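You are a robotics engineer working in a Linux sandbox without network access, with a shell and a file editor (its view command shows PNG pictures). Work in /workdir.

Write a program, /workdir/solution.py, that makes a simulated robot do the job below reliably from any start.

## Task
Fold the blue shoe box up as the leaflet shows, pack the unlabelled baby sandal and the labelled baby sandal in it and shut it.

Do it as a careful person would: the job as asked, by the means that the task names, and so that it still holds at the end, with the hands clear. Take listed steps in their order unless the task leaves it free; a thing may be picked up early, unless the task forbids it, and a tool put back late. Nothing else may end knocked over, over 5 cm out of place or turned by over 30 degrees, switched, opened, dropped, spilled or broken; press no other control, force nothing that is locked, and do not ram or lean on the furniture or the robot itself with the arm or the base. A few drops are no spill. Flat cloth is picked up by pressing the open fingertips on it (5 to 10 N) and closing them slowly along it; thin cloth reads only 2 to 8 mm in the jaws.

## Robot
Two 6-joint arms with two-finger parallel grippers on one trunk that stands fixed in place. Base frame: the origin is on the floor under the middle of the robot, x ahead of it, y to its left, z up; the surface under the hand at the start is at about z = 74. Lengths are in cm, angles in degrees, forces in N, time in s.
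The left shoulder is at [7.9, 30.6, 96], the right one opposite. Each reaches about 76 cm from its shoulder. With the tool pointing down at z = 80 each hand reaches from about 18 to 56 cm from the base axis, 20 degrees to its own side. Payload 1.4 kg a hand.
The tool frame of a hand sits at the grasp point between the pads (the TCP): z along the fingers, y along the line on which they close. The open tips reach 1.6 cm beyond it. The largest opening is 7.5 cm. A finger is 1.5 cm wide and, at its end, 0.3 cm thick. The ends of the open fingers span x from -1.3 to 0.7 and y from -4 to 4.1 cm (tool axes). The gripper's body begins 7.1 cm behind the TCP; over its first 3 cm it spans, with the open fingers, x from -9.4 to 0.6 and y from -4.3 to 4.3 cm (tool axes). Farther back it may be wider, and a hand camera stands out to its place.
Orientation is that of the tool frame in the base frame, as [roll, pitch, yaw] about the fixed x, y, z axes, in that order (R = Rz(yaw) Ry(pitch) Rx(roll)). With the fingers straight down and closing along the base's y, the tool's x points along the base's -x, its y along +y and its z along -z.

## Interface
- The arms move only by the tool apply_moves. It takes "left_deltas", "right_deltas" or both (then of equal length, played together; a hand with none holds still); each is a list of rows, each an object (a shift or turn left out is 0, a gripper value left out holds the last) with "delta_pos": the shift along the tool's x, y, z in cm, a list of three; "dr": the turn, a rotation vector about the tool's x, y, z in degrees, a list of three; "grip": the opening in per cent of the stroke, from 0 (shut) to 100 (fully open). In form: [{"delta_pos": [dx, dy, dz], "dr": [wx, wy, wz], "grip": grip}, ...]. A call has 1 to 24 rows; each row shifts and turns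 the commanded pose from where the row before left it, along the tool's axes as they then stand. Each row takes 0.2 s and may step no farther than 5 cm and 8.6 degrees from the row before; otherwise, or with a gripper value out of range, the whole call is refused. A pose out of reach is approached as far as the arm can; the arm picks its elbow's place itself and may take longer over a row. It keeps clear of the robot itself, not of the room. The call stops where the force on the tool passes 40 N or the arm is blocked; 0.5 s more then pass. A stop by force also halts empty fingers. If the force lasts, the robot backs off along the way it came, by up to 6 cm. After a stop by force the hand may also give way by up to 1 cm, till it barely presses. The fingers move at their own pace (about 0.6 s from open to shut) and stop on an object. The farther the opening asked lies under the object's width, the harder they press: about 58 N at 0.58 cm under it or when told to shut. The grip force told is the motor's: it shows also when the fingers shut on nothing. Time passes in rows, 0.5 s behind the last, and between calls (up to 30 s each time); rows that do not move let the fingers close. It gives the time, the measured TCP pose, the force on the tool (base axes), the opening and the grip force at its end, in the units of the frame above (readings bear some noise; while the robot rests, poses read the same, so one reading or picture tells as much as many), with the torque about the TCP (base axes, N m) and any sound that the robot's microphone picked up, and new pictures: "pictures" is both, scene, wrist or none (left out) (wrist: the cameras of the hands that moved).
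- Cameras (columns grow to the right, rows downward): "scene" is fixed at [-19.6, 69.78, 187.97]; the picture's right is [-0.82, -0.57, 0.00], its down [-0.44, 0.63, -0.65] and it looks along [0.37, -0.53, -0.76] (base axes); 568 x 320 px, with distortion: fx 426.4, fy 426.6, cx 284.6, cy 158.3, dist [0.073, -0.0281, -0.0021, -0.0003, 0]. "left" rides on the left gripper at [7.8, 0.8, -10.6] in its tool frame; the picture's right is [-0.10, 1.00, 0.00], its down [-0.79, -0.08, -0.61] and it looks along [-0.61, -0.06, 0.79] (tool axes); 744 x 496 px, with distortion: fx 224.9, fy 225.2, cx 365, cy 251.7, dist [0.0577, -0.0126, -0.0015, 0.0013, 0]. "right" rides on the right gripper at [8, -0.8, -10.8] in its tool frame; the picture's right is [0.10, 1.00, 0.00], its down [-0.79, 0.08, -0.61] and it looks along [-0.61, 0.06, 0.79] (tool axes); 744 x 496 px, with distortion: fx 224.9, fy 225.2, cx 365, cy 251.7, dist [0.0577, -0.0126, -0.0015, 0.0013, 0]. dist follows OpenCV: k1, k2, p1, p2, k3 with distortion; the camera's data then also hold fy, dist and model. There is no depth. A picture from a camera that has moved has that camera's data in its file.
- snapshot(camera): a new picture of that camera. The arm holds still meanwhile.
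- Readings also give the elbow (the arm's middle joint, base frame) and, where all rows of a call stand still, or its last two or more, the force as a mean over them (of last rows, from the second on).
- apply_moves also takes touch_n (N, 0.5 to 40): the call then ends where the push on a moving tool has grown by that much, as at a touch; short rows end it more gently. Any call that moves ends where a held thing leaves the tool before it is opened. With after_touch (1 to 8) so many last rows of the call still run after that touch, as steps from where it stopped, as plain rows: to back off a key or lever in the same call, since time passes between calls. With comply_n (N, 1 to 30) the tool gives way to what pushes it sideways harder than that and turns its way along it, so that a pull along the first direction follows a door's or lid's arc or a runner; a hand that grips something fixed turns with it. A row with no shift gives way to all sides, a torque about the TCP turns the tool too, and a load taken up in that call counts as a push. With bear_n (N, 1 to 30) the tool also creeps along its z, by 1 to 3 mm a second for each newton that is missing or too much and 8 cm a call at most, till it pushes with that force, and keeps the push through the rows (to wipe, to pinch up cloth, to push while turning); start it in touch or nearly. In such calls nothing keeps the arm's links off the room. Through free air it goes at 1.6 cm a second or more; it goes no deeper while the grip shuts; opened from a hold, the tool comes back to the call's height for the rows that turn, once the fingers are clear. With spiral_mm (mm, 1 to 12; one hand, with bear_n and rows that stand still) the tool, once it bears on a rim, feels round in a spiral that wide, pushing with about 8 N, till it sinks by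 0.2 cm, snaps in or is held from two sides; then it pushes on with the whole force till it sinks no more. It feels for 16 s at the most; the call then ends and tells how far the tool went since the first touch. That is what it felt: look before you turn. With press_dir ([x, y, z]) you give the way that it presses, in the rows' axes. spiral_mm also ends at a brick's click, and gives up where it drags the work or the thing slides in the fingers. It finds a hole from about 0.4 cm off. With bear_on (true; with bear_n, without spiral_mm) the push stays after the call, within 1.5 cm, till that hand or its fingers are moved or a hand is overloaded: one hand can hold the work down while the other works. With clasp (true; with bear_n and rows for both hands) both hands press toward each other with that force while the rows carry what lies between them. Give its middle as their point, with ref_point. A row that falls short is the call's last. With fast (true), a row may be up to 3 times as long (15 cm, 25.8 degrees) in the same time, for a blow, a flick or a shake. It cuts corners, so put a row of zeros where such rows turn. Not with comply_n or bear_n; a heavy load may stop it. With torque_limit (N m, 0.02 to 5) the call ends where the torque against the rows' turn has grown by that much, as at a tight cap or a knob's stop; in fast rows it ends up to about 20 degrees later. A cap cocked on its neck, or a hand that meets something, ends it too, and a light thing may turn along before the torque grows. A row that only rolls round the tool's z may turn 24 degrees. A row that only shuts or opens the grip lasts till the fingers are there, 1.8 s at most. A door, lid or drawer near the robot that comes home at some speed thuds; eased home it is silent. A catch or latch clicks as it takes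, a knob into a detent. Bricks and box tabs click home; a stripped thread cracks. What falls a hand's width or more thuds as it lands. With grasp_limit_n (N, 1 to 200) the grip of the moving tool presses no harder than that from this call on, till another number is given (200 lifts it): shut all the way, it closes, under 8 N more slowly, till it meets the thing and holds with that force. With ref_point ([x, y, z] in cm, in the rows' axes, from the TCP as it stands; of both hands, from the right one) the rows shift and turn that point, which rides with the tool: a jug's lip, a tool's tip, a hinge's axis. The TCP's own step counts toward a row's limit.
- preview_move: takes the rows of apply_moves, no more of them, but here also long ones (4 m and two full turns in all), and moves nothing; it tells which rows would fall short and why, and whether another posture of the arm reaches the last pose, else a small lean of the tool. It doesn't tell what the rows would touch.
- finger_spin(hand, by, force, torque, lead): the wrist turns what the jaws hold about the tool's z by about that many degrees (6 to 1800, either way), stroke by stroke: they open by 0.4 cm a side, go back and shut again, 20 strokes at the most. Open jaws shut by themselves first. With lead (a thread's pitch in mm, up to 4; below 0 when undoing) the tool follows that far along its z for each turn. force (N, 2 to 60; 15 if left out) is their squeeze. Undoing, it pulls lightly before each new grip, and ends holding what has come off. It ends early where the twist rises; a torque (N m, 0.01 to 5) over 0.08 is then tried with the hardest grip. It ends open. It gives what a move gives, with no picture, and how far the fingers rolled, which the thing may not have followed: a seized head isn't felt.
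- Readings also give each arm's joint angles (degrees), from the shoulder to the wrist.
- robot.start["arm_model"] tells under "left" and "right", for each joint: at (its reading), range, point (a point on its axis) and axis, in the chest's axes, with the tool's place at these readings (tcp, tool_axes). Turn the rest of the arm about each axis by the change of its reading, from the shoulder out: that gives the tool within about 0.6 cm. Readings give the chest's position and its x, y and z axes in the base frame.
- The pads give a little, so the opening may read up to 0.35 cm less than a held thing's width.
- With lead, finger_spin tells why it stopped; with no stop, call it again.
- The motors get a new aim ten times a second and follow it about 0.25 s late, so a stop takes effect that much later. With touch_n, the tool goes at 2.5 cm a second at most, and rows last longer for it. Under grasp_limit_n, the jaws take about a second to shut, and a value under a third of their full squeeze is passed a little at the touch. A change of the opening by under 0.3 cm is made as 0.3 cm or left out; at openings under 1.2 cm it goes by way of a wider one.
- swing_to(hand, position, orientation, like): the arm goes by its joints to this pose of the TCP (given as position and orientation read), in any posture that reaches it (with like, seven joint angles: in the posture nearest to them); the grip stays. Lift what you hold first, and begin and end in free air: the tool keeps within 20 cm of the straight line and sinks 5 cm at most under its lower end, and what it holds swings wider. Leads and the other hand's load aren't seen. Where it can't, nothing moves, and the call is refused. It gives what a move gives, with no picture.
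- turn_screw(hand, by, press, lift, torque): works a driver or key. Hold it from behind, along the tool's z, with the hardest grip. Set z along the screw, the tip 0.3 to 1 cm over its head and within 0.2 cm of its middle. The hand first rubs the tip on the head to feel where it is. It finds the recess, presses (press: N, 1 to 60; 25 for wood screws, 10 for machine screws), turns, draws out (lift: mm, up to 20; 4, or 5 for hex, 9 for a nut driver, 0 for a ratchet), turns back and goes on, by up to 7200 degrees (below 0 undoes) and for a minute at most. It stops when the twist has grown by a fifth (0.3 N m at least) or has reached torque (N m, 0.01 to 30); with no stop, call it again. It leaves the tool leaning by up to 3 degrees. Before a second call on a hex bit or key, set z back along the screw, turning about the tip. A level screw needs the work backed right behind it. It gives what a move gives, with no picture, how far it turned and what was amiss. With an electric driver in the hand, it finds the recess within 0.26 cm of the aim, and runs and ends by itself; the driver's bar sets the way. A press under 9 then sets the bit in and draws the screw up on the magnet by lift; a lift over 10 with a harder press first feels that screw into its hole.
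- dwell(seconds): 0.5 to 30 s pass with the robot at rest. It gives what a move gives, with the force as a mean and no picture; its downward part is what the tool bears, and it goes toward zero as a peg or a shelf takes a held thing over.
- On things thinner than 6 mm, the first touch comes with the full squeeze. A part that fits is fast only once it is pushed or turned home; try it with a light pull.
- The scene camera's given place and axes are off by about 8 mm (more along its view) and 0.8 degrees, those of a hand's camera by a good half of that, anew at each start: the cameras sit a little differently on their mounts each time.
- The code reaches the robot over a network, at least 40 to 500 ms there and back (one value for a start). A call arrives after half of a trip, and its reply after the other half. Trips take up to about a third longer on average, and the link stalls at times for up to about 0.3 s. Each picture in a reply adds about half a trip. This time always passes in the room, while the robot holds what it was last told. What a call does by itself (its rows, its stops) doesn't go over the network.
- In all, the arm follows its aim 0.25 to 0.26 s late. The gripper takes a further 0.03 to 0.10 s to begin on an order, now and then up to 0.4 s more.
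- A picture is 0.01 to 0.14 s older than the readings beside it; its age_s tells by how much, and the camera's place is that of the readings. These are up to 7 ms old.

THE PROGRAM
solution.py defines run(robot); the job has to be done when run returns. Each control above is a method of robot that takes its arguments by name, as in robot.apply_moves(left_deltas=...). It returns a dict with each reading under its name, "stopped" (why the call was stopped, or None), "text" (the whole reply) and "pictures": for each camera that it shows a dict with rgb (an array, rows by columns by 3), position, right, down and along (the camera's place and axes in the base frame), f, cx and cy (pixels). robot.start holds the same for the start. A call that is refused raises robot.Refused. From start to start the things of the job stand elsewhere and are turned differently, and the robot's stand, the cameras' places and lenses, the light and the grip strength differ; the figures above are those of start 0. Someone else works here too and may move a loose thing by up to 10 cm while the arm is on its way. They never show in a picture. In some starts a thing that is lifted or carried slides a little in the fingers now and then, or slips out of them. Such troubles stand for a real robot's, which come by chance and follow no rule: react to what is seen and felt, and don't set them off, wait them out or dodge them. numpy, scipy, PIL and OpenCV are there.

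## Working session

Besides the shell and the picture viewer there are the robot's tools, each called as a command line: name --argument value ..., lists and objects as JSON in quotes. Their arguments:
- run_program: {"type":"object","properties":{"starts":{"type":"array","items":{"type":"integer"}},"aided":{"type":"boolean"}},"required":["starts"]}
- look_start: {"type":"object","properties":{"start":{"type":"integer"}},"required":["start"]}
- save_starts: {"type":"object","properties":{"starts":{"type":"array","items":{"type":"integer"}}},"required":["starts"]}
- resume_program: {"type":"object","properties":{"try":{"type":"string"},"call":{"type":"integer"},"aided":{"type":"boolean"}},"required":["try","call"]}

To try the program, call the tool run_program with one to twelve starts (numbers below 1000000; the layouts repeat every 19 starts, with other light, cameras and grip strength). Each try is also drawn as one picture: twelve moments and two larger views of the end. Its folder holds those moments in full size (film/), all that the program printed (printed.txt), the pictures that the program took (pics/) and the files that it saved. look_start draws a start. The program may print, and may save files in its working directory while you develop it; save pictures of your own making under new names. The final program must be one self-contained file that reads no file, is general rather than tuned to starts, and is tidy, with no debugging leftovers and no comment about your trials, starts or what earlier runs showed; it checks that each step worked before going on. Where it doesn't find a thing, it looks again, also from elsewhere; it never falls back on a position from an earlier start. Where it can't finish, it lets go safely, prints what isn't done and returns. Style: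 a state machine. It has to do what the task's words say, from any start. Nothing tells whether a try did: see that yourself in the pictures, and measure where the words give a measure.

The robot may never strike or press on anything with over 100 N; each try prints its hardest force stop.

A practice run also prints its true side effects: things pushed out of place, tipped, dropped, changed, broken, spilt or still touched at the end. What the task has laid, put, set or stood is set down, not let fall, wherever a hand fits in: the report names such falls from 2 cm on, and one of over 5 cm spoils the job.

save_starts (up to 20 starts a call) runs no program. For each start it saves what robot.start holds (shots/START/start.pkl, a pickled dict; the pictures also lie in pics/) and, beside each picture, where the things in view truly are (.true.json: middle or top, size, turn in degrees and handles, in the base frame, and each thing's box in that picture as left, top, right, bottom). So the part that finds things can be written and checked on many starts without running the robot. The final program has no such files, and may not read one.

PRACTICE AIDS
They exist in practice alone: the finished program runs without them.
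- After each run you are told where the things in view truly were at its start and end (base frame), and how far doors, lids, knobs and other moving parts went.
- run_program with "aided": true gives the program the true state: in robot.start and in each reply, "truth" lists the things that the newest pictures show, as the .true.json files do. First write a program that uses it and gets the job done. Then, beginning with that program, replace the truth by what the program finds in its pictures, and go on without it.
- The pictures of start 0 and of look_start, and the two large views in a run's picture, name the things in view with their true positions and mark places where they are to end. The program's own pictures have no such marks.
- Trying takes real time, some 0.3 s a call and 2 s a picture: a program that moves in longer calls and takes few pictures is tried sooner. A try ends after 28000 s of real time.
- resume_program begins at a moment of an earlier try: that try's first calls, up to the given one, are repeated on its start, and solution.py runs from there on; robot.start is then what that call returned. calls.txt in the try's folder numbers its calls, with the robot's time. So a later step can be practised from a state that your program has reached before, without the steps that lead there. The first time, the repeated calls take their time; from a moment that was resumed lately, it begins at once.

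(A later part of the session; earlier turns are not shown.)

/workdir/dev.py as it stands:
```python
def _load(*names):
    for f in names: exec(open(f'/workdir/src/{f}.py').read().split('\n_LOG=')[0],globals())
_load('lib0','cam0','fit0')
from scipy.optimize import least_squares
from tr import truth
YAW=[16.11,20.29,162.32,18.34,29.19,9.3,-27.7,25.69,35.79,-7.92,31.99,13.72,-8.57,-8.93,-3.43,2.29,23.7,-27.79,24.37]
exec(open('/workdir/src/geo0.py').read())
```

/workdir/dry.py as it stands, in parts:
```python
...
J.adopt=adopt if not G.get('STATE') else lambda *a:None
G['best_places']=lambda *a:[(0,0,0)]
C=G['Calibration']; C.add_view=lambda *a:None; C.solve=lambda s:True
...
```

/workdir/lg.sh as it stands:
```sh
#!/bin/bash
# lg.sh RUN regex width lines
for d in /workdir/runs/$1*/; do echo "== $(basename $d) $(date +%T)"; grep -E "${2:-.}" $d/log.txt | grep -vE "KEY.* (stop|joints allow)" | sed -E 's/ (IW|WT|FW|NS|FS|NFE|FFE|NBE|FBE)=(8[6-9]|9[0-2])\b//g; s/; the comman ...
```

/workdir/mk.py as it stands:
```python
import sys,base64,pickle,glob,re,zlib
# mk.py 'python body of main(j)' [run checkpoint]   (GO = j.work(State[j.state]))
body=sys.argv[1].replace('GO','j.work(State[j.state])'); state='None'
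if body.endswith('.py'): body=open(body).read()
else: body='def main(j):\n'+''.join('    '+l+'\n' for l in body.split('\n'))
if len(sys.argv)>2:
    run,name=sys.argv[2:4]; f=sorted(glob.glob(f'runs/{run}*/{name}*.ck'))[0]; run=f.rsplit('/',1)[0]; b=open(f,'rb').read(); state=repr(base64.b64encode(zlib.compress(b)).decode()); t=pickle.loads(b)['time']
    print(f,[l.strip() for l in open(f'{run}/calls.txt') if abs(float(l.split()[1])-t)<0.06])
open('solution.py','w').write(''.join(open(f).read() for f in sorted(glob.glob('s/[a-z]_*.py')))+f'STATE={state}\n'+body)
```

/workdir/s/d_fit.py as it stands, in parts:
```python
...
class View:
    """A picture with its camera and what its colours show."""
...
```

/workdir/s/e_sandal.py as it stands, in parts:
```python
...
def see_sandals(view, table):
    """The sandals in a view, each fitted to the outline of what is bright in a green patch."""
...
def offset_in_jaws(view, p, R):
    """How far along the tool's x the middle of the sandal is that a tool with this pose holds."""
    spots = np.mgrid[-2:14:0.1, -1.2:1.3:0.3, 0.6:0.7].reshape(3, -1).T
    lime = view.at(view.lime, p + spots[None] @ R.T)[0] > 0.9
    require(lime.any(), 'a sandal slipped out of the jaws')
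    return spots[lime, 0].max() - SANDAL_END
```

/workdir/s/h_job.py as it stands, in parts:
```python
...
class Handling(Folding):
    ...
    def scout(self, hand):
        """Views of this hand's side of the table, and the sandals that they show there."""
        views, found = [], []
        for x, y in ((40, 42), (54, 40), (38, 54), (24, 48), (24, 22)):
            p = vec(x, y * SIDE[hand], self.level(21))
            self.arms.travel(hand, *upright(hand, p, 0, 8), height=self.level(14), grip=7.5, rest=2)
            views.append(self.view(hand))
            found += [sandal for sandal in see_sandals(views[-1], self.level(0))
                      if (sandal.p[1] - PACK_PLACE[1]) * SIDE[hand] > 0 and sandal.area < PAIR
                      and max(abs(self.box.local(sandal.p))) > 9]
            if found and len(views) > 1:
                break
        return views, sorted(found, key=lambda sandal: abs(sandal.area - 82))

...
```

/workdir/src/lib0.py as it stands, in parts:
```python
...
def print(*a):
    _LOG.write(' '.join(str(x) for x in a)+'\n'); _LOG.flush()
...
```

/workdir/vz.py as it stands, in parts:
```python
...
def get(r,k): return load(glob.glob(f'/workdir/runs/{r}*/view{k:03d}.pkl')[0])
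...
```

```bash
cd /workdir; sed -i "s/^G\['best_places'\]=/G['offset_in_jaws']=lambda *a:0.3\nG['best_places']=/" dry.py; python3 dry.py 12 | grep -vE "card|set down|joint [0-9]" | tail -5 | cut -c1-200
python3 mk.py 'j.search(); j.box.put(PACK_PLACE); j.box.angles.update({n:90 for n in HINGES}); j.box.angles.update({"base":0,"back wall":35,"lid":5,"flap":66})
globals()["see_sandals"]=lambda *a:[]
for h in SIDE: print(j.scout(h)[1]); j.go_home(h)'; python3 dry.py 12 | tail -20 | cut -c1-200
cat > t.py <<'E'
from vz import *
for r,k in (('090_start13',50),('090_start13',55),('090_start12',61),('085_start3',54)):
    d=get(r,k); v=View(d['rgb'],d['camera']); print(offset_in_jaws(v,*d['pose'][d['hand']][:2]))
for r,k in (('090_start13',48),('090_start13',56),('090_start10',49),('090_start10',53),('085_start5',59)):
    d=get(r,k); v=View(d['rgb'],d['camera']); print(see_sandals(v,74.2))
E
python3 t.py
```

```text
The sandals are packed and the box is shut.
dry ok 328 calls 837 s
[]
[]
dry ok 28 calls 40 s
-4.0
0.20000000000000018
-0.10000000000000053
-0.10000000000000053
[Sandal(p=array([39.4, 39. , 74.2]), heading=np.float64(0.2883768144912758), area=79.85957401950873)]
[Sandal(p=array([ 38.6, -11.9,  74.2]), heading=np.float64(145.43219039961002), area=81.26913983070972), Sandal(p=array([48.8, -6.6, 74.2]), heading=np.float64(-18.024283657287384), area=131.00535868279417)]
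[Sandal(p=array([ 38.6, -50. ,  74.2]), heading=np.float64(179.63672449197009), area=78.06293428439676), Sandal(p=array([41.4, -5. , 74.2]), heading=np.float64(162.41614471635413), area=108.8012010145028)]
[Sandal(p=array([ 37.8, -11.9,  74.2]), heading=np.float64(151.4556513100428), area=199.23186892365428)]
[Sandal(p=array([ 40. , -51.6,  74.2]), heading=np.float64(180.78795032224667), area=70.74903035633906), Sandal(p=array([43.8, -5.1, 74.2]), heading=np.float64(43.07847674249148), area=76.18375290907898)]
```

```bash
cd /workdir; sed -i 's/and max(abs(self.box.local(sandal.p))) > 9\]/and max(abs(self.box.local(sandal.p))) > 11]/' s/h_job.py; python3 mk.py 'j.limit=4; GO'
```

```text
(no output)
```

run_program --starts '[14,16,17,12]' --aided true

```text
start 14: the program ran to its end; ended at 909 s after 392 calls; force stops 0; side effects: none; picture: runs/093_start14/film.png
truly, at the start (base frame, cm): blue shoe box middle [47.0, -9.7, 74.1], turned -3.0 degrees; unlabelled baby sandal middle [56.0, 34.8, 76.6], turned -123.0 degrees; blue shoe box inside top [47.0, -9.6, 74.2], turned -3.0 degrees; labelled baby sandal middle [46.8, -45.1, 76.6], turned 26.0 degrees; blue shoe box left front ear middle [34.4, -20.7, 74.1], turned to -0.0 degrees (shut 90.0, open 0.0); blue shoe box wall top middle [46.0, -25.7, 74.1], turned to -0.0 degrees (shut 90.0, open 0.0); blue shoe box front wall middle [46.2, -22.1, 74.1], turned to -0.0 degrees (shut 90.0, open 0.0); blue shoe box left side middle [35.0, -9.0, 74.1], turned to -0.0 degrees (shut 90.0, open 0.0); blue shoe box inner wall middle [45.8, -29.2, 74.1], turned to -0.0 degrees (shut 90.0, open 0.0); folded child t-shirt middle [45.1, 60.8, 79.1], turned -90.0 degrees; folded child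 t-shirt middle [45.3, 61.5, 77.1], turned -89.0 degrees; folded child t-shirt middle [44.1, 60.9, 75.0], turned -91.0 degrees; blue shoe box left back ear middle [35.8, 2.7, 74.1], turned to 0.0 degrees (shut 90.0, open 0.0); blue shoe box right front ear middle [58.2, -22.1, 74.1], turned to -0.0 degrees (shut 90.0, open 0.0); blue shoe box lid flap middle [49.1, 26.1, 74.1], turned to 0.0 degrees (shut 90.0, open 0.0); blue shoe box left lid wing middle [37.6, 15.7, 74.1], turned to -0.0 degrees (shut 90.0, open 0.0)
truly, at the end (base frame, cm): blue shoe box wall top middle [35.7, -17.9, 80.8], turned to 84.1 degrees (shut 90.0, open 0.0); blue shoe box front wall middle [35.5, -18.2, 77.5], turned to 89.6 degrees (shut 90.0, open 0.0); blue shoe box inner wall middle [35.8, -17.6, 77.6], turned to 95.2 degrees (shut 90.0, open 0.0); blue shoe box lid middle [39.8, -9.6, 80.5], turned to 92.9 degrees (shut 90.0, open 0.0); blue shoe box right lid wing middle [47.1, -13.6, 77.8], turned to 88.5 degrees (shut 90.0, open 0.0); blue shoe box right side middle [47.3, -13.9, 77.5], turned to 89.6 degrees (shut 90.0, open 0.0); blue shoe box left lid wing middle [32.3, -6.2, 77.8], turned to 88.5 degrees (shut 90.0, open 0.0); blue shoe box left side middle [31.9, -6.2, 77.5], turned to 89.6 degrees (shut 90.0, open 0.0); blue shoe box back wall middle [43.7, -1.9, 77.5], turned to 89.2 degrees (shut 90.0, open 0.0)
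truly, parts that move: blue shoe box left front ear turns from 90 (shut) to 0 (open) degrees: -0 at the start, -13.7 to 145.8 on the way, 89.6 at the end; blue shoe box wall top turns from 90 (shut) to 0 (open) degrees: -0 at the start, -0 to 89.1 on the way, 84.1 at the end; blue shoe box front wall turns from 90 (shut) to 0 (open) degrees: -0 at the start, -0.9 to 91.9 on the way, 89.6 at the end; blue shoe box left side turns from 90 (shut) to 0 (open) degrees: -0 at the start, -0 to 143 on the way, 89.6 at the end; blue shoe box inner wall turns from 90 (shut) to 0 (open) degrees: -0 at the start, -0 to 124.1 on the way, 95.2 at the end; blue shoe box left back ear turns from 90 (shut) to 0 (open) degrees: 0 at the start, -13.7 to 146.5 on the way, 91.2 at the end; blue shoe box right front ear turns from 90 (shut) to 0 (open) degrees: -0 at the start, -24.6 to 146 on the way, 89.6 at the end; blue shoe box lid flap turns from 90 (shut) to 0 (open) degrees: 0 at the start, -4.6 to 115.9 on the way, 87.2 at the end
folding the wings of the lid: the jaws missed the far wing
The sandals are packed and the box is shut.

start 16: the program ran to its end; ended at 920 s after 406 calls; force stops 1, the hardest at 40 N; side effects: none; picture: runs/093_start16/film.png
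truly, at the start (base frame, cm): blue shoe box middle [37.5, -17.9, 74.1], turned 24.0 degrees; unlabelled baby sandal middle [44.5, 24.1, 76.6], turned 19.0 degrees; blue shoe box inside top [37.4, -17.8, 74.2], turned 24.0 degrees; labelled baby sandal middle [29.3, -46.9, 76.6], turned 45.0 degrees; blue shoe box left front ear middle [31.2, -33.5, 74.1], turned to -0.0 degrees (shut 90.0, open 0.0); folded child t-shirt middle [35.1, 55.8, 79.1], turned -90.0 degrees; blue shoe box front wall middle [42.4, -29.3, 74.1], turned to -0.0 degrees (shut 90.0, open 0.0); blue shoe box wall top middle [43.9, -32.6, 74.1], turned to -0.0 degrees (shut 90.0, open 0.0); blue shoe box left side middle [26.5, -22.8, 74.1], turned to -0.0 degrees (shut 90.0, open 0.0); blue shoe box inner wall middle [45.3, -35.9, 74.1], turned to -0.0 degrees (shut 90.0, open 0.0); folded child t-shirt middle [35.3, 56.5, 77.1], turned -89.0 degrees; folded child t-shirt middle [34.1, 55.9, 75.0], turned -91.0 degrees; blue shoe box lid flap middle [23.0, 14.9, 74.1], turned to 0.0 degrees (shut 90.0, open 0.0); blue shoe box right front ear middle [53.1, -23.9, 74.1], turned to -0.0 degrees (shut 90.0, open 0.0); blue shoe box left back ear middle [21.8, -12.0, 74.1], turned to 0.0 degrees (shut 90.0, open 0.0); blue shoe box right side middle [48.4, -13.1, 74.1], turned to -0.0 degrees (shut 90.0, open 0.0)
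truly, at the end (base frame, cm): folded child t-shirt middle [35.1, 55.8, 79.1], turned -90.0 degrees; folded child t-shirt middle [34.1, 55.9, 75.0], turned -91.0 degrees; blue shoe box wall top middle [33.6, -17.3, 80.8], turned to 85.7 degrees (shut 90.0, open 0.0); blue shoe box front wall middle [33.5, -17.6, 77.5], turned to 89.6 degrees (shut 90.0, open 0.0); blue shoe box inner wall middle [33.8, -17.0, 77.5], turned to 93.6 degrees (shut 90.0, open 0.0); blue shoe box lid flap middle [34.0, -16.7, 77.8], turned to 87.9 degrees (shut 90.0, open 0.0); blue shoe box lid middle [38.1, -9.0, 80.7], turned to 92.0 degrees (shut 90.0, open 0.0); blue shoe box right lid wing middle [45.2, -13.3, 78.1], turned to 88.5 degrees (shut 90.0, open 0.0); blue shoe box right side middle [45.4, -13.7, 77.5], turned to 89.3 degrees (shut 90.0, open 0.0); blue shoe box left lid wing middle [30.6, -5.4, 78.1], turned to 88.5 degrees (shut 90.0, open 0.0); blue shoe box left side middle [30.2, -5.5, 77.5], turned to 89.3 degrees (shut 90.0, open 0.0); blue shoe box back wall middle [42.1, -1.5, 77.5], turned to 88.3 degrees (shut 90.0, open 0.0)
truly, parts that move: blue shoe box left front ear turns from 90 (shut) to 0 (open) degrees: -0 at the start, -13.7 to 145.7 on the way, 89.6 at the end; blue shoe box front wall turns from 90 (shut) to 0 (open) degrees: -0 at the start, -0.8 to 93 on the way, 89.6 at the end; blue shoe box wall top turns from 90 (shut) to 0 (open) degrees: -0 at the start, -0 to 89.7 on the way, 85.7 at the end; blue shoe box left side turns from 90 (shut) to 0 (open) degrees: -0 at the start, -0 to 143 on the way, 89.3 at the end; blue shoe box inner wall turns from 90 (shut) to 0 (open) degrees: -0 at the start, -0 to 125.2 on the way, 93.6 at the end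; blue shoe box lid flap turns from 90 (shut) to 0 (open) degrees: 0 at the start, -4.7 to 117.2 on the way, 87.9 at the end; blue shoe box right front ear turns from 90 (shut) to 0 (open) degrees: -0 at the start, -27.7 to 141.9 on the way, 89.6 at the end; blue shoe box left back ear turns from 90 (shut) to 0 (open) degrees: 0 at the start, -13.6 to 148.2 on the way, 89.8 at the end
The sandals are packed and the box is shut.

start 17: the program ran to its end; ended at 922 s after 411 calls; force stops 0; side effects: none; picture: runs/093_start17/film.png
truly, at the start (base frame, cm): blue shoe box middle [35.6, -9.0, 74.1], turned -28.0 degrees; unlabelled baby sandal middle [43.7, 37.4, 76.6], turned -112.0 degrees; blue shoe box inside top [35.6, -8.9, 74.2], turned -28.0 degrees; labelled baby sandal middle [40.8, -38.0, 76.6], turned -70.0 degrees; blue shoe box left back ear middle [30.5, 6.9, 74.1], turned to 0.0 degrees (shut 90.0, open 0.0); blue shoe box right front ear middle [40.7, -25.0, 74.1], turned to -0.0 degrees (shut 90.0, open 0.0); blue shoe box front wall middle [29.8, -20.0, 74.1], turned to -0.0 degrees (shut 90.0, open 0.0); blue shoe box wall top middle [28.1, -23.2, 74.1], turned to -0.0 degrees (shut 90.0, open 0.0); blue shoe box left lid wing middle [37.5, 17.9, 74.1], turned to -0.0 degrees (shut 90.0, open 0.0); blue shoe box right side middle [46.1, -14.6, 74.1], turned to -0.0 degrees (shut 90.0, open 0.0); blue shoe box back wall middle [41.3, 1.9, 74.1], turned to -0.0 degrees (shut 90.0, open 0.0); blue shoe box inner wall middle [26.4, -26.4, 74.1], turned to -0.0 degrees (shut 90.0, open 0.0); blue shoe box left side middle [25.0, -3.5, 74.1], turned to -0.0 degrees (shut 90.0, open 0.0); blue shoe box lid middle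 [46.9, 12.5, 74.1], turned to -0.0 degrees (shut 90.0, open 0.0); blue shoe box left front ear middle [19.5, -13.9, 74.1], turned to -0.0 degrees (shut 90.0, open 0.0); blue shoe box right back ear middle [51.6, -4.2, 74.1], turned to 0.0 degrees (shut 90.0, open 0.0)
truly, at the end (base frame, cm): blue shoe box wall top middle [36.0, -16.3, 80.8], turned to 84.4 degrees (shut 90.0, open 0.0); folded child t-shirt middle [40.1, 60.8, 79.1], turned -90.0 degrees; blue shoe box front wall middle [35.8, -16.6, 77.5], turned to 89.6 degrees (shut 90.0, open 0.0); folded child t-shirt middle [40.3, 61.5, 77.1], turned -89.0 degrees; blue shoe box inner wall middle [36.1, -16.0, 77.5], turned to 94.9 degrees (shut 90.0, open 0.0); folded child t-shirt middle [39.1, 60.9, 75.0], turned -91.0 degrees; blue shoe box lid middle [40.4, -8.0, 80.5], turned to 93.3 degrees (shut 90.0, open 0.0); blue shoe box right side middle [47.7, -12.6, 77.5], turned to 89.5 degrees (shut 90.0, open 0.0); blue shoe box right lid wing middle [47.6, -12.2, 77.9], turned to 88.5 degrees (shut 90.0, open 0.0); blue shoe box left lid wing middle [32.9, -4.4, 77.9], turned to 88.5 degrees (shut 90.0, open 0.0); blue shoe box left side middle [32.5, -4.5, 77.5], turned to 89.5 degrees (shut 90.0, open 0.0); blue shoe box back wall middle [44.4, -0.5, 77.5], turned to 88.3 degrees (shut 90.0, open 0.0)
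truly, parts that move: blue shoe box left back ear turns from 90 (shut) to 0 (open) degrees: 0 at the start, -10.4 to 147 on the way, 89.8 at the end; blue shoe box right front ear turns from 90 (shut) to 0 (open) degrees: -0 at the start, -27.8 to 144.3 on the way, 89.6 at the end; blue shoe box front wall turns from 90 (shut) to 0 (open) degrees: -0 at the start, -0.5 to 91.6 on the way, 89.6 at the end; blue shoe box wall top turns from 90 (shut) to 0 (open) degrees: -0 at the start, -0 to 88.2 on the way, 84.4 at the end; blue shoe box left lid wing turns from 90 (shut) to 0 (open) degrees: -0 at the start, -0 to 146.3 on the way, 88.5 at the end; blue shoe box right side turns from 90 (shut) to 0 (open) degrees: -0 at the start, -0 to 148.6 on the way, 89.5 at the end; blue shoe box back wall turns from 90 (shut) to 0 (open) degrees: -0 at the start, -0.6 to 90.4 on the way, 88.3 at the end; blue shoe box inner wall turns from 90 (shut) to 0 (open) degrees: -0 at the start, -0 to 124 on the way, 94.9 at the end
packing the sandals: the jaws missed a sandal
The sandals are packed and the box is shut.

start 12: the program ran to its end; ended at 1068 s after 473 calls; force stops 0; side effects: none; picture: runs/093_start12/film.png
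truly, at the start (base frame, cm): blue shoe box middle [44.3, -12.2, 74.1], turned -9.0 degrees; unlabelled baby sandal middle [46.5, 33.6, 76.6], turned -70.0 degrees; blue shoe box inside top [44.4, -12.0, 74.2], turned -9.0 degrees; labelled baby sandal middle [64.2, -45.3, 76.6], turned -14.0 degrees; folded child t-shirt middle [45.1, 60.8, 79.1], turned -90.0 degrees; tape dispenser middle [3.0, -73.0, 99.6], turned -160.0 degrees; folded child t-shirt middle [45.3, 61.5, 77.1], turned -89.0 degrees; folded child t-shirt middle [44.1, 60.9, 75.0], turned -91.0 degrees; blue shoe box lid flap middle [49.7, 23.3, 74.1], turned to 0.0 degrees (shut 90.0, open 0.0); blue shoe box inner wall middle [41.4, -31.6, 74.1], turned to -0.0 degrees (shut 90.0, open 0.0); blue shoe box left lid wing middle [37.3, 13.9, 74.1], turned to -0.0 degrees (shut 90.0, open 0.0); blue shoe box wall top middle [42.0, -28.0, 74.1], turned to -0.0 degrees (shut 90.0, open 0.0); blue shoe box left front ear middle [30.8, -22.0, 74.1], turned to -0.0 degrees (shut 90.0, open 0.0); blue shoe box front wall middle [42.5, -24.5, 74.1], turned to -0.0 degrees (shut 90.0, open 0.0); blue shoe box lid middle [48.0, 11.9, 74.1], turned to -0.0 degrees (shut 90.0, open 0.0); marker pen middle [-15.0, -65.0, 96.9], turned -70.0 degrees
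truly, at the end (base frame, cm): blue shoe box wall top middle [35.5, -17.4, 80.8], turned to 85.2 degrees (shut 90.0, open 0.0); blue shoe box front wall middle [35.4, -17.6, 77.5], turned to 89.6 degrees (shut 90.0, open 0.0); blue shoe box lid flap middle [35.8, -16.7, 78.5], turned to 89.9 degrees (shut 90.0, open 0.0); blue shoe box inner wall middle [35.6, -17.1, 77.5], turned to 94.2 degrees (shut 90.0, open 0.0); blue shoe box lid middle [39.7, -8.9, 81.1], turned to 89.8 degrees (shut 90.0, open 0.0); blue shoe box right lid wing middle [46.9, -13.1, 78.5], turned to 88.4 degrees (shut 90.0, open 0.0); blue shoe box right side middle [47.2, -13.4, 77.5], turned to 89.2 degrees (shut 90.0, open 0.0); blue shoe box left lid wing middle [32.1, -5.7, 78.5], turned to 88.4 degrees (shut 90.0, open 0.0); blue shoe box left side middle [31.7, -5.6, 77.5], turned to 89.2 degrees (shut 90.0, open 0.0); blue shoe box back wall middle [43.5, -1.3, 77.5], turned to 88.0 degrees (shut 90.0, open 0.0); tape dispenser middle [3.0, -73.0, 99.6], turned -160.0 degrees
truly, parts that move: blue shoe box lid flap turns from 90 (shut) to 0 (open) degrees: 0 at the start, -5.2 to 118.4 on the way, 89.9 at the end; blue shoe box inner wall turns from 90 (shut) to 0 (open) degrees: -0 at the start, -0.1 to 124.2 on the way, 94.2 at the end; blue shoe box left lid wing turns from 90 (shut) to 0 (open) degrees: -0 at the start, -0 to 145.9 on the way, 88.4 at the end; blue shoe box wall top turns from 90 (shut) to 0 (open) degrees: -0 at the start, -0 to 89.3 on the way, 85.2 at the end; blue shoe box left front ear turns from 90 (shut) to 0 (open) degrees: -0 at the start, -14 to 145.3 on the way, 89.6 at the end; blue shoe box front wall turns from 90 (shut) to 0 (open) degrees: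 -0 at the start, -0.3 to 91.7 on the way, 89.6 at the end; blue shoe box lid turns from 90 (shut) to 0 (open) degrees: -0 at the start, -6.8 to 90.6 on the way, 89.8 at the end; blue shoe box left back ear turns from 90 (shut) to 0 (open) degrees: 0 at the start, -14 to 147.2 on the way, 89.5 at the end
folding the far side up: the far side lies flat again
packing the sandals: the jaws missed a sandal
packing the sandals: a move fell short
The sandals are packed and the box is shut.
```

```bash
cd /workdir; ./lg.sh 093 "TROUBLE|   at|END|HALT|EXC|BAD|thud|regrip|offset|contents|STOP.*force" 200 30
```

```text
== 093_start12 14:41:24
## TROUBLE FAR_SIDE: the far side lies flat again 250.5 (40.1 -12.2 -3.0 0.0) 
   at require:27 < fold_side:1749 < far_side:1754 < work:1934
## contents [] 839.7 r (39.1 -9.0 15.3) lag (-0.1 0 -0.1) w 7.5 (40.1 -8.5 -29.0 0.0) U(38.6 34.0 2.6 1.0 0.0) L(64.2 -45.3 2.6 76.0 0.0)
## offset -0.1 864.9 l (41.3 -6.2 10.7) lag (0.0 0.3 0) w 4.5 (40.1 -8.5 -29.0 0.0) U(41.9 -5.8 10.8 -30.0 9.0) L(64.2 -45.3 2.6 76.0 0.0)
## contents [('(-0.3 4.8 0.0)', 174, 90)] 879.0 r (39.3 -9.1 15.2) lag (0.1 0.1 0) w 7.5 (40.1 -8.5 -29.0 0.0) U(42.1 -5.1 2.9 -29.0 0.0) L(64.2 -45.3 2.6 76.0 0.0)
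## regrip 897.5 r (63.7 -46.6 3.3) lag (-0.7 -0.2 -1.0) w 0.0 (40.1 -8.5 -29.0 0.0) U(42.1 -5.1 2.9 -29.0 0.0) L(67.2 -49.5 2.6 79.0 0.0)
## TROUBLE PACK: the jaws missed a sandal 905.8 (40.1 -8.5 -29.0 0.0) FL=67 IW=94 NW=87 WT=85 BW=30 FWi=86
   at require:27 < lift:1580 < stow:1651 < pack:1881 < work:1934
## contents [('(-0.2 4.8 0.0)', 174, 90)] 930.8 r (39.3 -9.1 15.4) lag (0 -0.1 -0.2) w 7.45 (40.1 -8.5 -29.0 0.0) U(42.1 -5.1 2.9 -29.0 0.0) L(68.9 -50.0 2.6 69.0 0.0)
## regrip 950.8 r (68.7 -52.1 4.3) lag (-1.1 0.2 -1.3) w 0.0 (40.1 -8.5 -29.0 0.0) U(42.1 -5.1 2.9 -29.0 0.0) L(70.7 -50.2 2.5 56.0 1.0)
## TROUBLE PACK: a move fell short 953.4 (40.1 -8.5 -29.0 0.0) FL=67 IW=94 NW=87 WT=85 BW=30 FWi=86
   at play:293 < jaws:347 < lift:1575 < stow:1651 < pack:1881
## contents [('(-0.3 4.8 0.0)', 175, 89)] 978.3 r (39.3 -8.9 15.3) lag (0.1 -0.3 -0.1) w 7.47 (40.1 -8.5 -29.0 0.0) U(42.1 -5.1 2.9 -29.0 0.0) L(65.6 -47.7 3.2 52.0 87.0)
## offset 0.3 1008.2 r (38.0 -12.1 10.6) lag (-0.1 -0.2 0.1) w 4.6 (40.1 -8.5 -29.0 0.0) U(42.1 -5.1 2.9 -29.0 0.0) L(38.6 -11.6 11.0 -37.0 60.0)
## contents [('(0.5 -1.5 0.0)', 179, 189)] 1020.4 r (39.1 -9.3 15.3) lag (0.1 -0.2 -0.1) w 7.5 (40.1 -8.5 -29.0 0.0) U(42.2 -4.9 2.9 -29.0 0.0) L(38.9 -10.8 4.2 -30.0 47.0)
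END 1068.2 473 calls 3 troubles FL=90 IW=94 NW=88 WT=85 L=90 BW=88 FWi=88
== 093_start14 14:41:24
## TROUBLE WINGS: the jaws missed the far wing 639.8 (42.8 -17.0 23.0 19.0) IW=93 BW=30
   at require:27 < pinch:1288 < take:1299 < swing_by:1324 < wings:1839
## contents [] 786.3 r (39.2 -9.0 15.2) lag (-0.1 -0.1 0) w 7.5 (40.2 -9.2 -29.0 0.0) U(56.0 34.8 2.6 -33.0 0.0) L(41.8 -51.5 2.6 -2.0 0.0)
## offset -0.3 811.7 l (41.8 -6.4 10.6) lag (-0.1 0.0 0.0) w 4.47 (40.2 -9.2 -29.0 0.0) U(42.0 -6.4 11.1 -31.0 8.0) L(41.8 -51.5 2.6 -2.0 0.0)
## contents [('(-0.1 4.8 0.0)', 174, 86)] 825.5 r (40.4 -9.7 15.4) lag (-0.3 -0.1 -0.2) w 7.5 (40.3 -9.2 -29.0 0.0) U(42.5 -5.8 2.9 -30.0 0.0) L(41.8 -51.5 2.6 -2.0 0.0)
## offset -0.4 847.3 r (38.2 -12.6 10.8) lag (0.1 0.0 -0.1) w 4.47 (40.3 -9.2 -29.0 0.0) U(42.5 -5.8 2.9 -30.0 0.0) L(39.2 -12.7 11.3 -33.0 1.0)
## contents [('(1.8 0.4 0.0)', 94, 199)] 859.6 r (39.3 -9.4 15.1) lag (0.1 -0.2 0.1) w 7.47 (40.2 -9.4 -29.0 0.0) U(42.5 -5.9 2.9 -30.0 0.0) L(38.4 -12.4 2.9 -33.0 0.0)
END 908.8 392 calls 1 troubles WT=84 IW=95 FL=87 NW=88 L=93 BW=89 FWi=88
== 093_start16 14:41:24
!! STOP 609.5 stopped in row 7 (right hand): the force on the tool passed its limit at 40 N (the readings are from after the stop) [] lock_front:1379<front:1801
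## contents [] 802.2 r (39.0 -9.0 15.2) lag (0.0 0.0 -0.1) w 7.5 (38.4 -8.7 -30.0 0.0) U(37.9 33.7 2.6 2.0 0.0) L(40.1 -51.7 2.6 -4.0 0.0)
## offset -0.4 827.1 l (41.1 -5.9 10.5) lag (0 0.2 0.1) w 4.37 (38.4 -8.7 -30.0 0.0) U(40.7 -6.0 10.8 -31.0 12.0) L(40.1 -51.7 2.6 -4.0 0.0)
## contents [('(0 5.0 0.0)', 185, 90)] 840.3 r (39.3 -8.8 15.2) lag (0.1 0 -0.2) w 7.5 (38.5 -8.7 -30.0 0.0) U(40.8 -5.6 2.9 -30.0 0.0) L(40.1 -51.7 2.6 -4.0 0.0)
## offset -0.3 860.0 r (37.9 -12.3 10.5) lag (0 0.1 0) w 4.47 (38.5 -8.7 -30.0 0.0) U(40.8 -5.6 2.9 -30.0 0.0) L(37.5 -12.2 11.2 -32.0 0.0)
## contents [('(-0.1 -3.0 0.0)', 180, 81), ('(0.0 5.7 0.0)', 184, 91)] 872.1 r (39.0 -9.3 15.1) lag (0.1 0 0) w 7.46 (38.4 -9.0 -30.0 0.0) U(41.0 -5.4 2.9 -30.0 0.0) L(36.9 -12.0 2.9 -32.0 0.0)
END 919.8 406 calls 0 troubles IW=94 FL=88 FWi=88 BW=88 L=92 NW=88
== 093_start17 14:41:24
look 10 r 104.9 64/158 e1.3 BAD  | dA  (38.3 -12.2 -9.0 0.0)
## contents [] 755.0 r (39.1 -9.1 15.3) lag (-0.1 0.0 -0.1) w 7.5 (40.3 -8.6 -30.0 0.0) U(43.7 37.4 2.6 -22.0 0.0) L(41.4 -50.8 2.6 0.0 0.0)
## offset -0.2 779.3 l (41.1 -5.8 10.6) lag (0.3 0.1 0.1) w 4.42 (40.3 -8.6 -30.0 0.0) U(41.9 -5.4 10.7 -31.0 8.0) L(41.4 -50.8 2.6 0.0 0.0)
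## contents [('(-0.2 4.7 0.0)', 173, 88)] 793.2 r (39.5 -9.1 15.3) lag (0.0 0 -0.2) w 7.5 (40.4 -8.6 -30.0 0.0) U(42.5 -5.2 2.9 -30.0 0.0) L(41.4 -50.8 2.6 0.0 0.0)
## regrip 810.1 r (39.7 -51.6 2.0) lag (-0.1 0.0 -0.1) w 0.0 (40.4 -8.6 -30.0 0.0) U(42.5 -5.2 2.9 -30.0 0.0) L(34.1 -46.9 2.6 -3.0 0.0)
## TROUBLE PACK: the jaws missed a sandal 818.0 (40.4 -8.6 -30.0 0.0) WT=85 NW=87 BW=28 IW=95 FBE=84 FL=66 FWi=87
   at require:27 < lift:1580 < stow:1651 < pack:1881 < work:1934
## contents [('(0.1 4.6 0.0)', 173, 89)] 840.4 r (39.3 -9.2 15.2) lag (0 -0.2 0) w 7.5 (40.4 -8.6 -30.0 0.0) U(42.5 -5.2 2.9 -30.0 0.0) L(33.9 -46.8 2.6 -1.0 0.0)
## offset 0.1 862.4 r (37.9 -12.2 10.7) lag (0 -0.1 -0.1) w 4.45 (40.4 -8.6 -30.0 0.0) U(42.5 -5.2 2.9 -30.0 0.0) L(39.0 -11.3 11.3 -29.0 0.0)
## contents [('(-0.2 -2.0 0.0)', 177, 187)] 874.6 r (39.2 -9.5 15.3) lag (0.0 0 -0.1) w 7.45 (40.4 -8.5 -30.0 0.0) U(42.6 -5.0 2.9 -30.0 0.0) L(38.9 -11.2 2.9 -29.0 0.0)
END 922.1 411 calls 1 troubles WT=84 NW=88 BW=88 IW=95 L=93 FL=87 FWi=88
```

```bash
cd /workdir; sed -n '/contents \[(/,/CHECKPOINT shut/p' runs/093_start12/log.txt | cut -c1-200; sed -n '/contents \[(/,/TROUBLE/p' runs/093_start17/log.txt | head -8 | cut -c1-200; grep -B8 -A8 "STOP 609.5" runs/093_start16/log.txt | cut -c1-150
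```

```text
## contents [('(-0.3 4.8 0.0)', 174, 90)] 879.0 r (39.3 -9.1 15.2) lag (0.1 0.1 -0.0) w 7.5 (40.1 -8.5 -29.0 0.0) U(42.1 -5.1 2.9 -29.0 0.0) L(64.2 -45.3 2.6 76.0 0.0)
## sandal [ 63.  -46.5  74.2] 78 a87 889.8 r (62.7 -45.3 12.9) lag (0.0 -0.1 -0.2) w 7.5 (40.1 -8.5 -29.0 0.0) U(42.1 -5.1 2.9 -29.0 0.0) L(64.2 -45.3 2.6 76.0 0.0)
## around 892.9 r (63.3 -46.5 3.1) lag (-0.3 -0.1 -0.9) w 7.5 (40.1 -8.5 -29.0 0.0) U(42.1 -5.1 2.9 -29.0 0.0) L(67.3 -49.5 2.6 79.0 0.0)
## regrip 897.5 r (63.7 -46.6 3.3) lag (-0.7 -0.2 -1.0) w 0.0 (40.1 -8.5 -29.0 0.0) U(42.1 -5.1 2.9 -29.0 0.0) L(67.2 -49.5 2.6 79.0 0.0)
## lifted 905.8 r (63.1 -46.5 10.9) lag (-0.1 -0.0 0.1) w 0.0 (40.1 -8.5 -29.0 0.0) U(42.1 -5.1 2.9 -29.0 0.0) L(68.9 -50.0 2.6 69.0 0.0)
## TROUBLE PACK: the jaws missed a sandal 905.8 (40.1 -8.5 -29.0 0.0) FL=67 IW=94 NW=87 WT=85 NFE=90 FW=90 NBE=88 FFE=90 NS=89 BW=30 FS=89 FBE=88 FWi=86
   at require:27 < lift:1580 < stow:1651 < pack:1881 < work:1934
CHECKPOINT pack18 915.6 lost
look 58 r 918.9 389/18 e0.7  | dA WT=7 L=5 BW=-6 box (39.2 -9.1 -30.1) err (-0.9 -0.6 -1.1)
look 59 r 930.8 254/4 e0.7   | dA WT=5 L=5 NBE=5 BW=-6 FBE=4 FWi=4 box (39.2 -9.6 -29.9) err (-0.9 -1.1 -0.9)
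## contents [('(-0.2 4.8 0.0)', 174, 90)] 930.8 r (39.3 -9.1 15.4) lag (-0.0 -0.1 -0.2) w 7.45 (40.1 -8.5 -29.0 0.0) U(42.1 -5.1 2.9 -29.0 0.0) L(68.9 -50.0 2.6 69.0 0.0)
## sandal [ 67.9 -51.9  74.2] 81 a115 939.9 r (68.9 -48.0 13.0) lag (0.2 -0.4 -0.3) w 7.45 (40.1 -8.5 -29.0 0.0) U(42.1 -5.1 2.9 -29.0 0.0) L(68.9 -50.0 2.6 69.0 0.0)
## sandal [ 67.7 -51.4  74.2] 72 a94 943.4 r (67.8 -51.8 12.5) lag (0.1 -0.1 0.2) w 7.45 (40.1 -8.5 -29.0 0.0) U(42.1 -5.1 2.9 -29.0 0.0) L(68.9 -50.0 2.6 69.0 0.0)
## around 946.8 r (67.6 -51.4 2.7) lag (0.2 0.1 0.3) w 7.45 (40.1 -8.5 -29.0 0.0) U(42.1 -5.1 2.9 -29.0 0.0) L(68.9 -50.0 2.6 69.0 0.0)
## regrip 950.8 r (68.7 -52.1 4.3) lag (-1.1 0.2 -1.3) w 0.0 (40.1 -8.5 -29.0 0.0) U(42.1 -5.1 2.9 -29.0 0.0) L(70.7 -50.2 2.5 56.0 1.0)
!! STOP 953.4 None ['row 1 (row 1: the arm is stretched; short by 0.0 cm and 4.0 degrees)'] lift:1575<stow:1651<pack:1881
!! KEY 953.4 right hand out of reach, approached as far as the arm can row 1 (row 1: the arm is stretched; short by 0.0 cm and 4.0 degrees) lift:1575
## TROUBLE PACK: a move fell short 953.4 (40.1 -8.5 -29.0 0.0) FL=67 IW=94 NW=87 WT=85 NFE=90 FW=90 NBE=88 FFE=90 NS=89 BW=30 FS=89 FBE=88 FWi=86
   at play:293 < jaws:347 < lift:1575 < stow:1651 < pack:1881
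CHECKPOINT pack19 963.8 lost
look 64 r 967.1 364/19 e0.7  | dA WT=7 L=6 BW=-6 box (39.2 -9.2 -30.0) err (-0.9 -0.7 -1.0)
look 65 r 978.3 257/7 e0.7   | dA WT=5 L=6 NBE=5 BW=-6 FBE=4 FWi=4 box (39.3 -9.7 -30.1) err (-0.8 -1.2 -1.1)
## contents [('(-0.3 4.8 0.0)', 175, 89)] 978.3 r (39.3 -8.9 15.3) lag (0.1 -0.3 -0.1) w 7.47 (40.1 -8.5 -29.0 0.0) U(42.1 -5.1 2.9 -29.0 0.0) L(65.6 -47.7 3.2 52.0 87.0)
## sandal [ 66.3 -49.1  74.2] 71 a130 987.3 r (68.0 -46.7 13.0) lag (0.2 -0.2 -0.3) w 7.47 (40.1 -8.5 -29.0 0.0) U(42.1 -5.1 2.9 -29.0 0.0) L(65.6 -47.7 3.2 52.0 87.0)
## sandal [ 65.4 -49.5  74.2] 80 a80 991.3 r (66.3 -49.1 12.8) lag (-0.0 0.0 -0.1) w 7.47 (40.1 -8.5 -29.0 0.0) U(42.1 -5.1 2.9 -29.0 0.0) L(65.6 -47.7 3.2 52.0 87.0)
## around 998.8 r (65.6 -49.6 3.2) lag (-0.3 -0.1 -0.4) w 7.47 (40.1 -8.5 -29.0 0.0) U(42.1 -5.1 2.9 -29.0 0.0) L(66.0 -47.8 3.2 50.0 87.0)
## lifted 1004.0 r (65.3 -49.4 11.1) lag (0.1 -0.1 0.3) w 4.6 (40.1 -8.5 -29.0 0.0) U(42.1 -5.1 2.9 -29.0 0.0) L(66.0 -47.7 11.2 65.0 86.0)
look 70 r 1008.2 226/18 e0.6   | dA WT=5 NBE=5 FBE=4 FWi=4 box (39.1 -9.5 -30.0) err (-1.0 -1.0 -1.0)
## offset 0.3 1008.2 r (38.0 -12.1 10.6) lag (-0.1 -0.2 0.1) w 4.6 (40.1 -8.5 -29.0 0.0) U(42.1 -5.1 2.9 -29.0 0.0) L(38.6 -11.6 11.0 -37.0 60.0)
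## down 1011.2 r (38.0 -12.0 3.5) lag (0.0 -0.5 -1.8) w 4.6 (40.1 -8.5 -29.0 0.0) U(42.1 -5.1 2.9 -29.0 0.0) L(38.6 -11.5 4.1 -35.0 60.0)
look 71 r 1020.4 262/3 e0.8   | dA WT=5 L=5 NBE=5 BW=-5 FBE=4 FWi=4 box (39.2 -9.6 -30.1) err (-0.9 -1.1 -1.1)
## contents [('(0.5 -1.5 0.0)', 179, 189)] 1020.4 r (39.1 -9.3 15.3) lag (0.1 -0.2 -0.1) w 7.5 (40.1 -8.5 -29.0 0.0) U(42.2 -4.9 2.9 -29.0 0.0) L(38.9 -10.8 4.2 -30.0 47.0)
CHECKPOINT shut20 1020.4 
## contents [('(-0.2 4.7 0.0)', 173, 88)] 793.2 r (39.5 -9.1 15.3) lag (0.0 -0.0 -0.2) w 7.5 (40.4 -8.6 -30.0 0.0) U(42.5 -5.2 2.9 -30.0 0.0) L(41.4 -50.8 2.6 0.0 0.0)
## sandal [ 39.7 -51.6  74.1] 178 a75 802.1 r (39.9 -51.3 12.5) lag (0.1 -0.2 0.1) w 7.5 (40.4 -8.6 -30.0 0.0) U(42.5 -5.2 2.9 -30.0 0.0) L(41.4 -50.8 2.6 0.0 0.0)
## around 805.5 r (39.9 -51.5 2.3) lag (-0.2 -0.1 -0.3) w 7.5 (40.4 -8.6 -30.0 0.0) U(42.5 -5.2 2.9 -30.0 0.0) L(34.2 -46.9 2.6 -2.0 0.0)
## regrip 810.1 r (39.7 -51.6 2.0) lag (-0.1 0.0 -0.1) w 0.0 (40.4 -8.6 -30.0 0.0) U(42.5 -5.2 2.9 -30.0 0.0) L(34.1 -46.9 2.6 -3.0 0.0)
## lifted 818.0 r (39.7 -51.5 10.4) lag (0.0 -0.1 0.3) w 0.0 (40.4 -8.6 -30.0 0.0) U(42.5 -5.2 2.9 -30.0 0.0) L(33.9 -46.8 2.6 -1.0 0.0)
## TROUBLE PACK: the jaws missed a sandal 818.0 (40.4 -8.6 -30.0 0.0) NBE=87 FFE=90 FW=90 WT=85 NW=87 FS=89 BW=28 IW=95 NS=89 NFE=90 FBE=84 FL=66 FWi=87
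## contents [('(0.1 4.6 0.0)', 173, 89)] 840.4 r (39.3 -9.2 15.2) lag (-0.0 -0.2 -0.0) w 7.5 (40.4 -8.6 -30.0 0.0) U(42.5 -5.2 2.9 -30.0 0.0) L(33.9 -46.8 2.6 -1.0 0.0)
## sandal [ 31.7 -47.5  74.1] 179 a75 850.0 r (35.5 -47.4 12.5) lag (0.3 -0.1 0.1) w 7.5 (40.4 -8.6 -30.0 0.0) U(42.5 -5.2 2.9 -30.0 0.0) L(33.9 -46.8 2.6 -1.0 0.0)
## roll 72 35 589.5 r (-4.0 -9.4 11.2) lag (-0.1 0.3 0.3) w 5.98 (36.6 -11.6 5.0 0.0) NFE=89 FW=86 WT=6 NS=81 IW=6 FFE=89 NBE=88 FS=83 FBE=88
## roll 87 55 592.4 r (-3.9 -5.3 10.0) lag (-0.2 0.4 -0.2) w 7.48 (36.6 -11.6 5.0 0.0) NFE=108 FW=93 WT=34 NS=81 IW=14 FFE=115 NBE=88 FS=83 FBE=88
## roll 87 92 595.3 r (-3.9 -4.3 7.6) lag (-0.2 0.1 -1.0) w 7.48 (36.6 -11.6 5.0 0.0) NFE=104 FW=92 WT=41 NS=81 IW=41 FFE=108 NBE=88 FS=83 FBE=88
## roll 88 128 598.7 r (-3.9 -4.6 6.5) lag (-0.1 0.0 -2.7) w 5.03 (36.6 -11.6 5.0 0.0) NFE=100 FW=92 WT=24 NS=82 IW=75 FFE=103 NBE=88 FS=83 FBE=88
CHECKPOINT rolled11 601.6 
## lock 3 F(0.6 0.2 3.9) 603.4 r (-4.2 -7.9 4.6) lag (-1.2 -0.4 -0.6) w 3.08 (36.6 -11.6 5.0 0.0) NFE=90 FW=89 WT=31 NS=85 IW=108 FFE=90 NBE=88 FS=85 
## lock 1.6 F(0.9 -0.5 6.0) 606.1 r (-4.2 -8.4 4.6) lag (-1.2 0.1 -1.2) w 1.72 (36.6 -11.6 5.0 0.0) NFE=90 FW=90 WT=42 NS=87 IW=116 FFE=90 NBE=88 FS=8
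## lock 0 F(7.2 -0.9 4.5) 607.7 r (-4.3 -8.7 4.5) lag (-1.2 0.4 -1.1) w 0.7 (36.6 -11.6 5.0 0.0) NFE=90 FW=90 WT=54 NS=88 IW=125 FFE=90 NBE=88 FS=88 F
!! STOP 609.5 stopped in row 7 (right hand): the force on the tool passed its limit at 40 N (the readings are from after the stop); the commanded pose
## lock 3 F(2.5 0.7 -0.8) 612.1 r (-5.2 -7.9 3.5) lag (-0.3 -0.4 0.5) w 2.98 (36.7 -11.6 5.0 0.0) NFE=90 FW=89 WT=40 NS=88 IW=110 FFE=90 NBE=88 FS=88 
## lock 1.6 F(0.9 0.0 1.2) 614.2 r (-5.2 -8.3 3.5) lag (-0.2 0.0 -0.1) w 1.62 (36.6 -11.6 5.0 0.0) NFE=90 FW=90 WT=44 NS=88 IW=122 FFE=90 NBE=88 FS=88
## lock 0 F(1.4 -1.5 0.5) 616.0 r (-5.2 -8.8 3.5) lag (-0.2 0.4 -0.1) w 0.69 (36.6 -11.6 5.0 0.0) NFE=90 FW=90 WT=55 NS=88 IW=124 FFE=90 NBE=88 FS=88 
## lock 1.05 F(-2.0 -1.3 23.2) 619.7 r (-5.7 -8.8 2.7) lag (-3.3 -0.1 -3.5) w 0.92 (36.6 -11.6 5.0 0.0) NFE=90 FW=90 WT=71 NS=88 IW=107 FFE=90 NBE=88 
## lock 0 F(0.7 -0.9 23.5) 624.8 r (-5.7 -8.9 2.6) lag (-3.2 0.0 -3.4) w 0.76 (36.6 -11.6 5.0 0.0) NFE=90 FW=90 WT=72 NS=89 IW=108 FFE=90 NBE=88 FS=89
!! KEY 626.1 heard click, click lock_front:1383
## lock 1.05 F(0.0 -1.4 22.8) 626.1 r (-5.7 -8.7 2.6) lag (-3.2 -0.1 -3.4) w 1.05 (36.6 -11.6 5.0 0.0) NFE=90 FW=90 WT=83 NS=89 IW=96 FFE=90 NBE=88 FS
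## lock 0 F(-0.6 -1.2 22.9) 631.6 r (-5.7 -8.8 2.5) lag (-3.2 0.0 -3.3) w 0.77 (36.6 -11.6 5.0 0.0) NFE=90 FW=90 WT=86 NS=89 IW=95 FFE=90 NBE=88 FS=89
```

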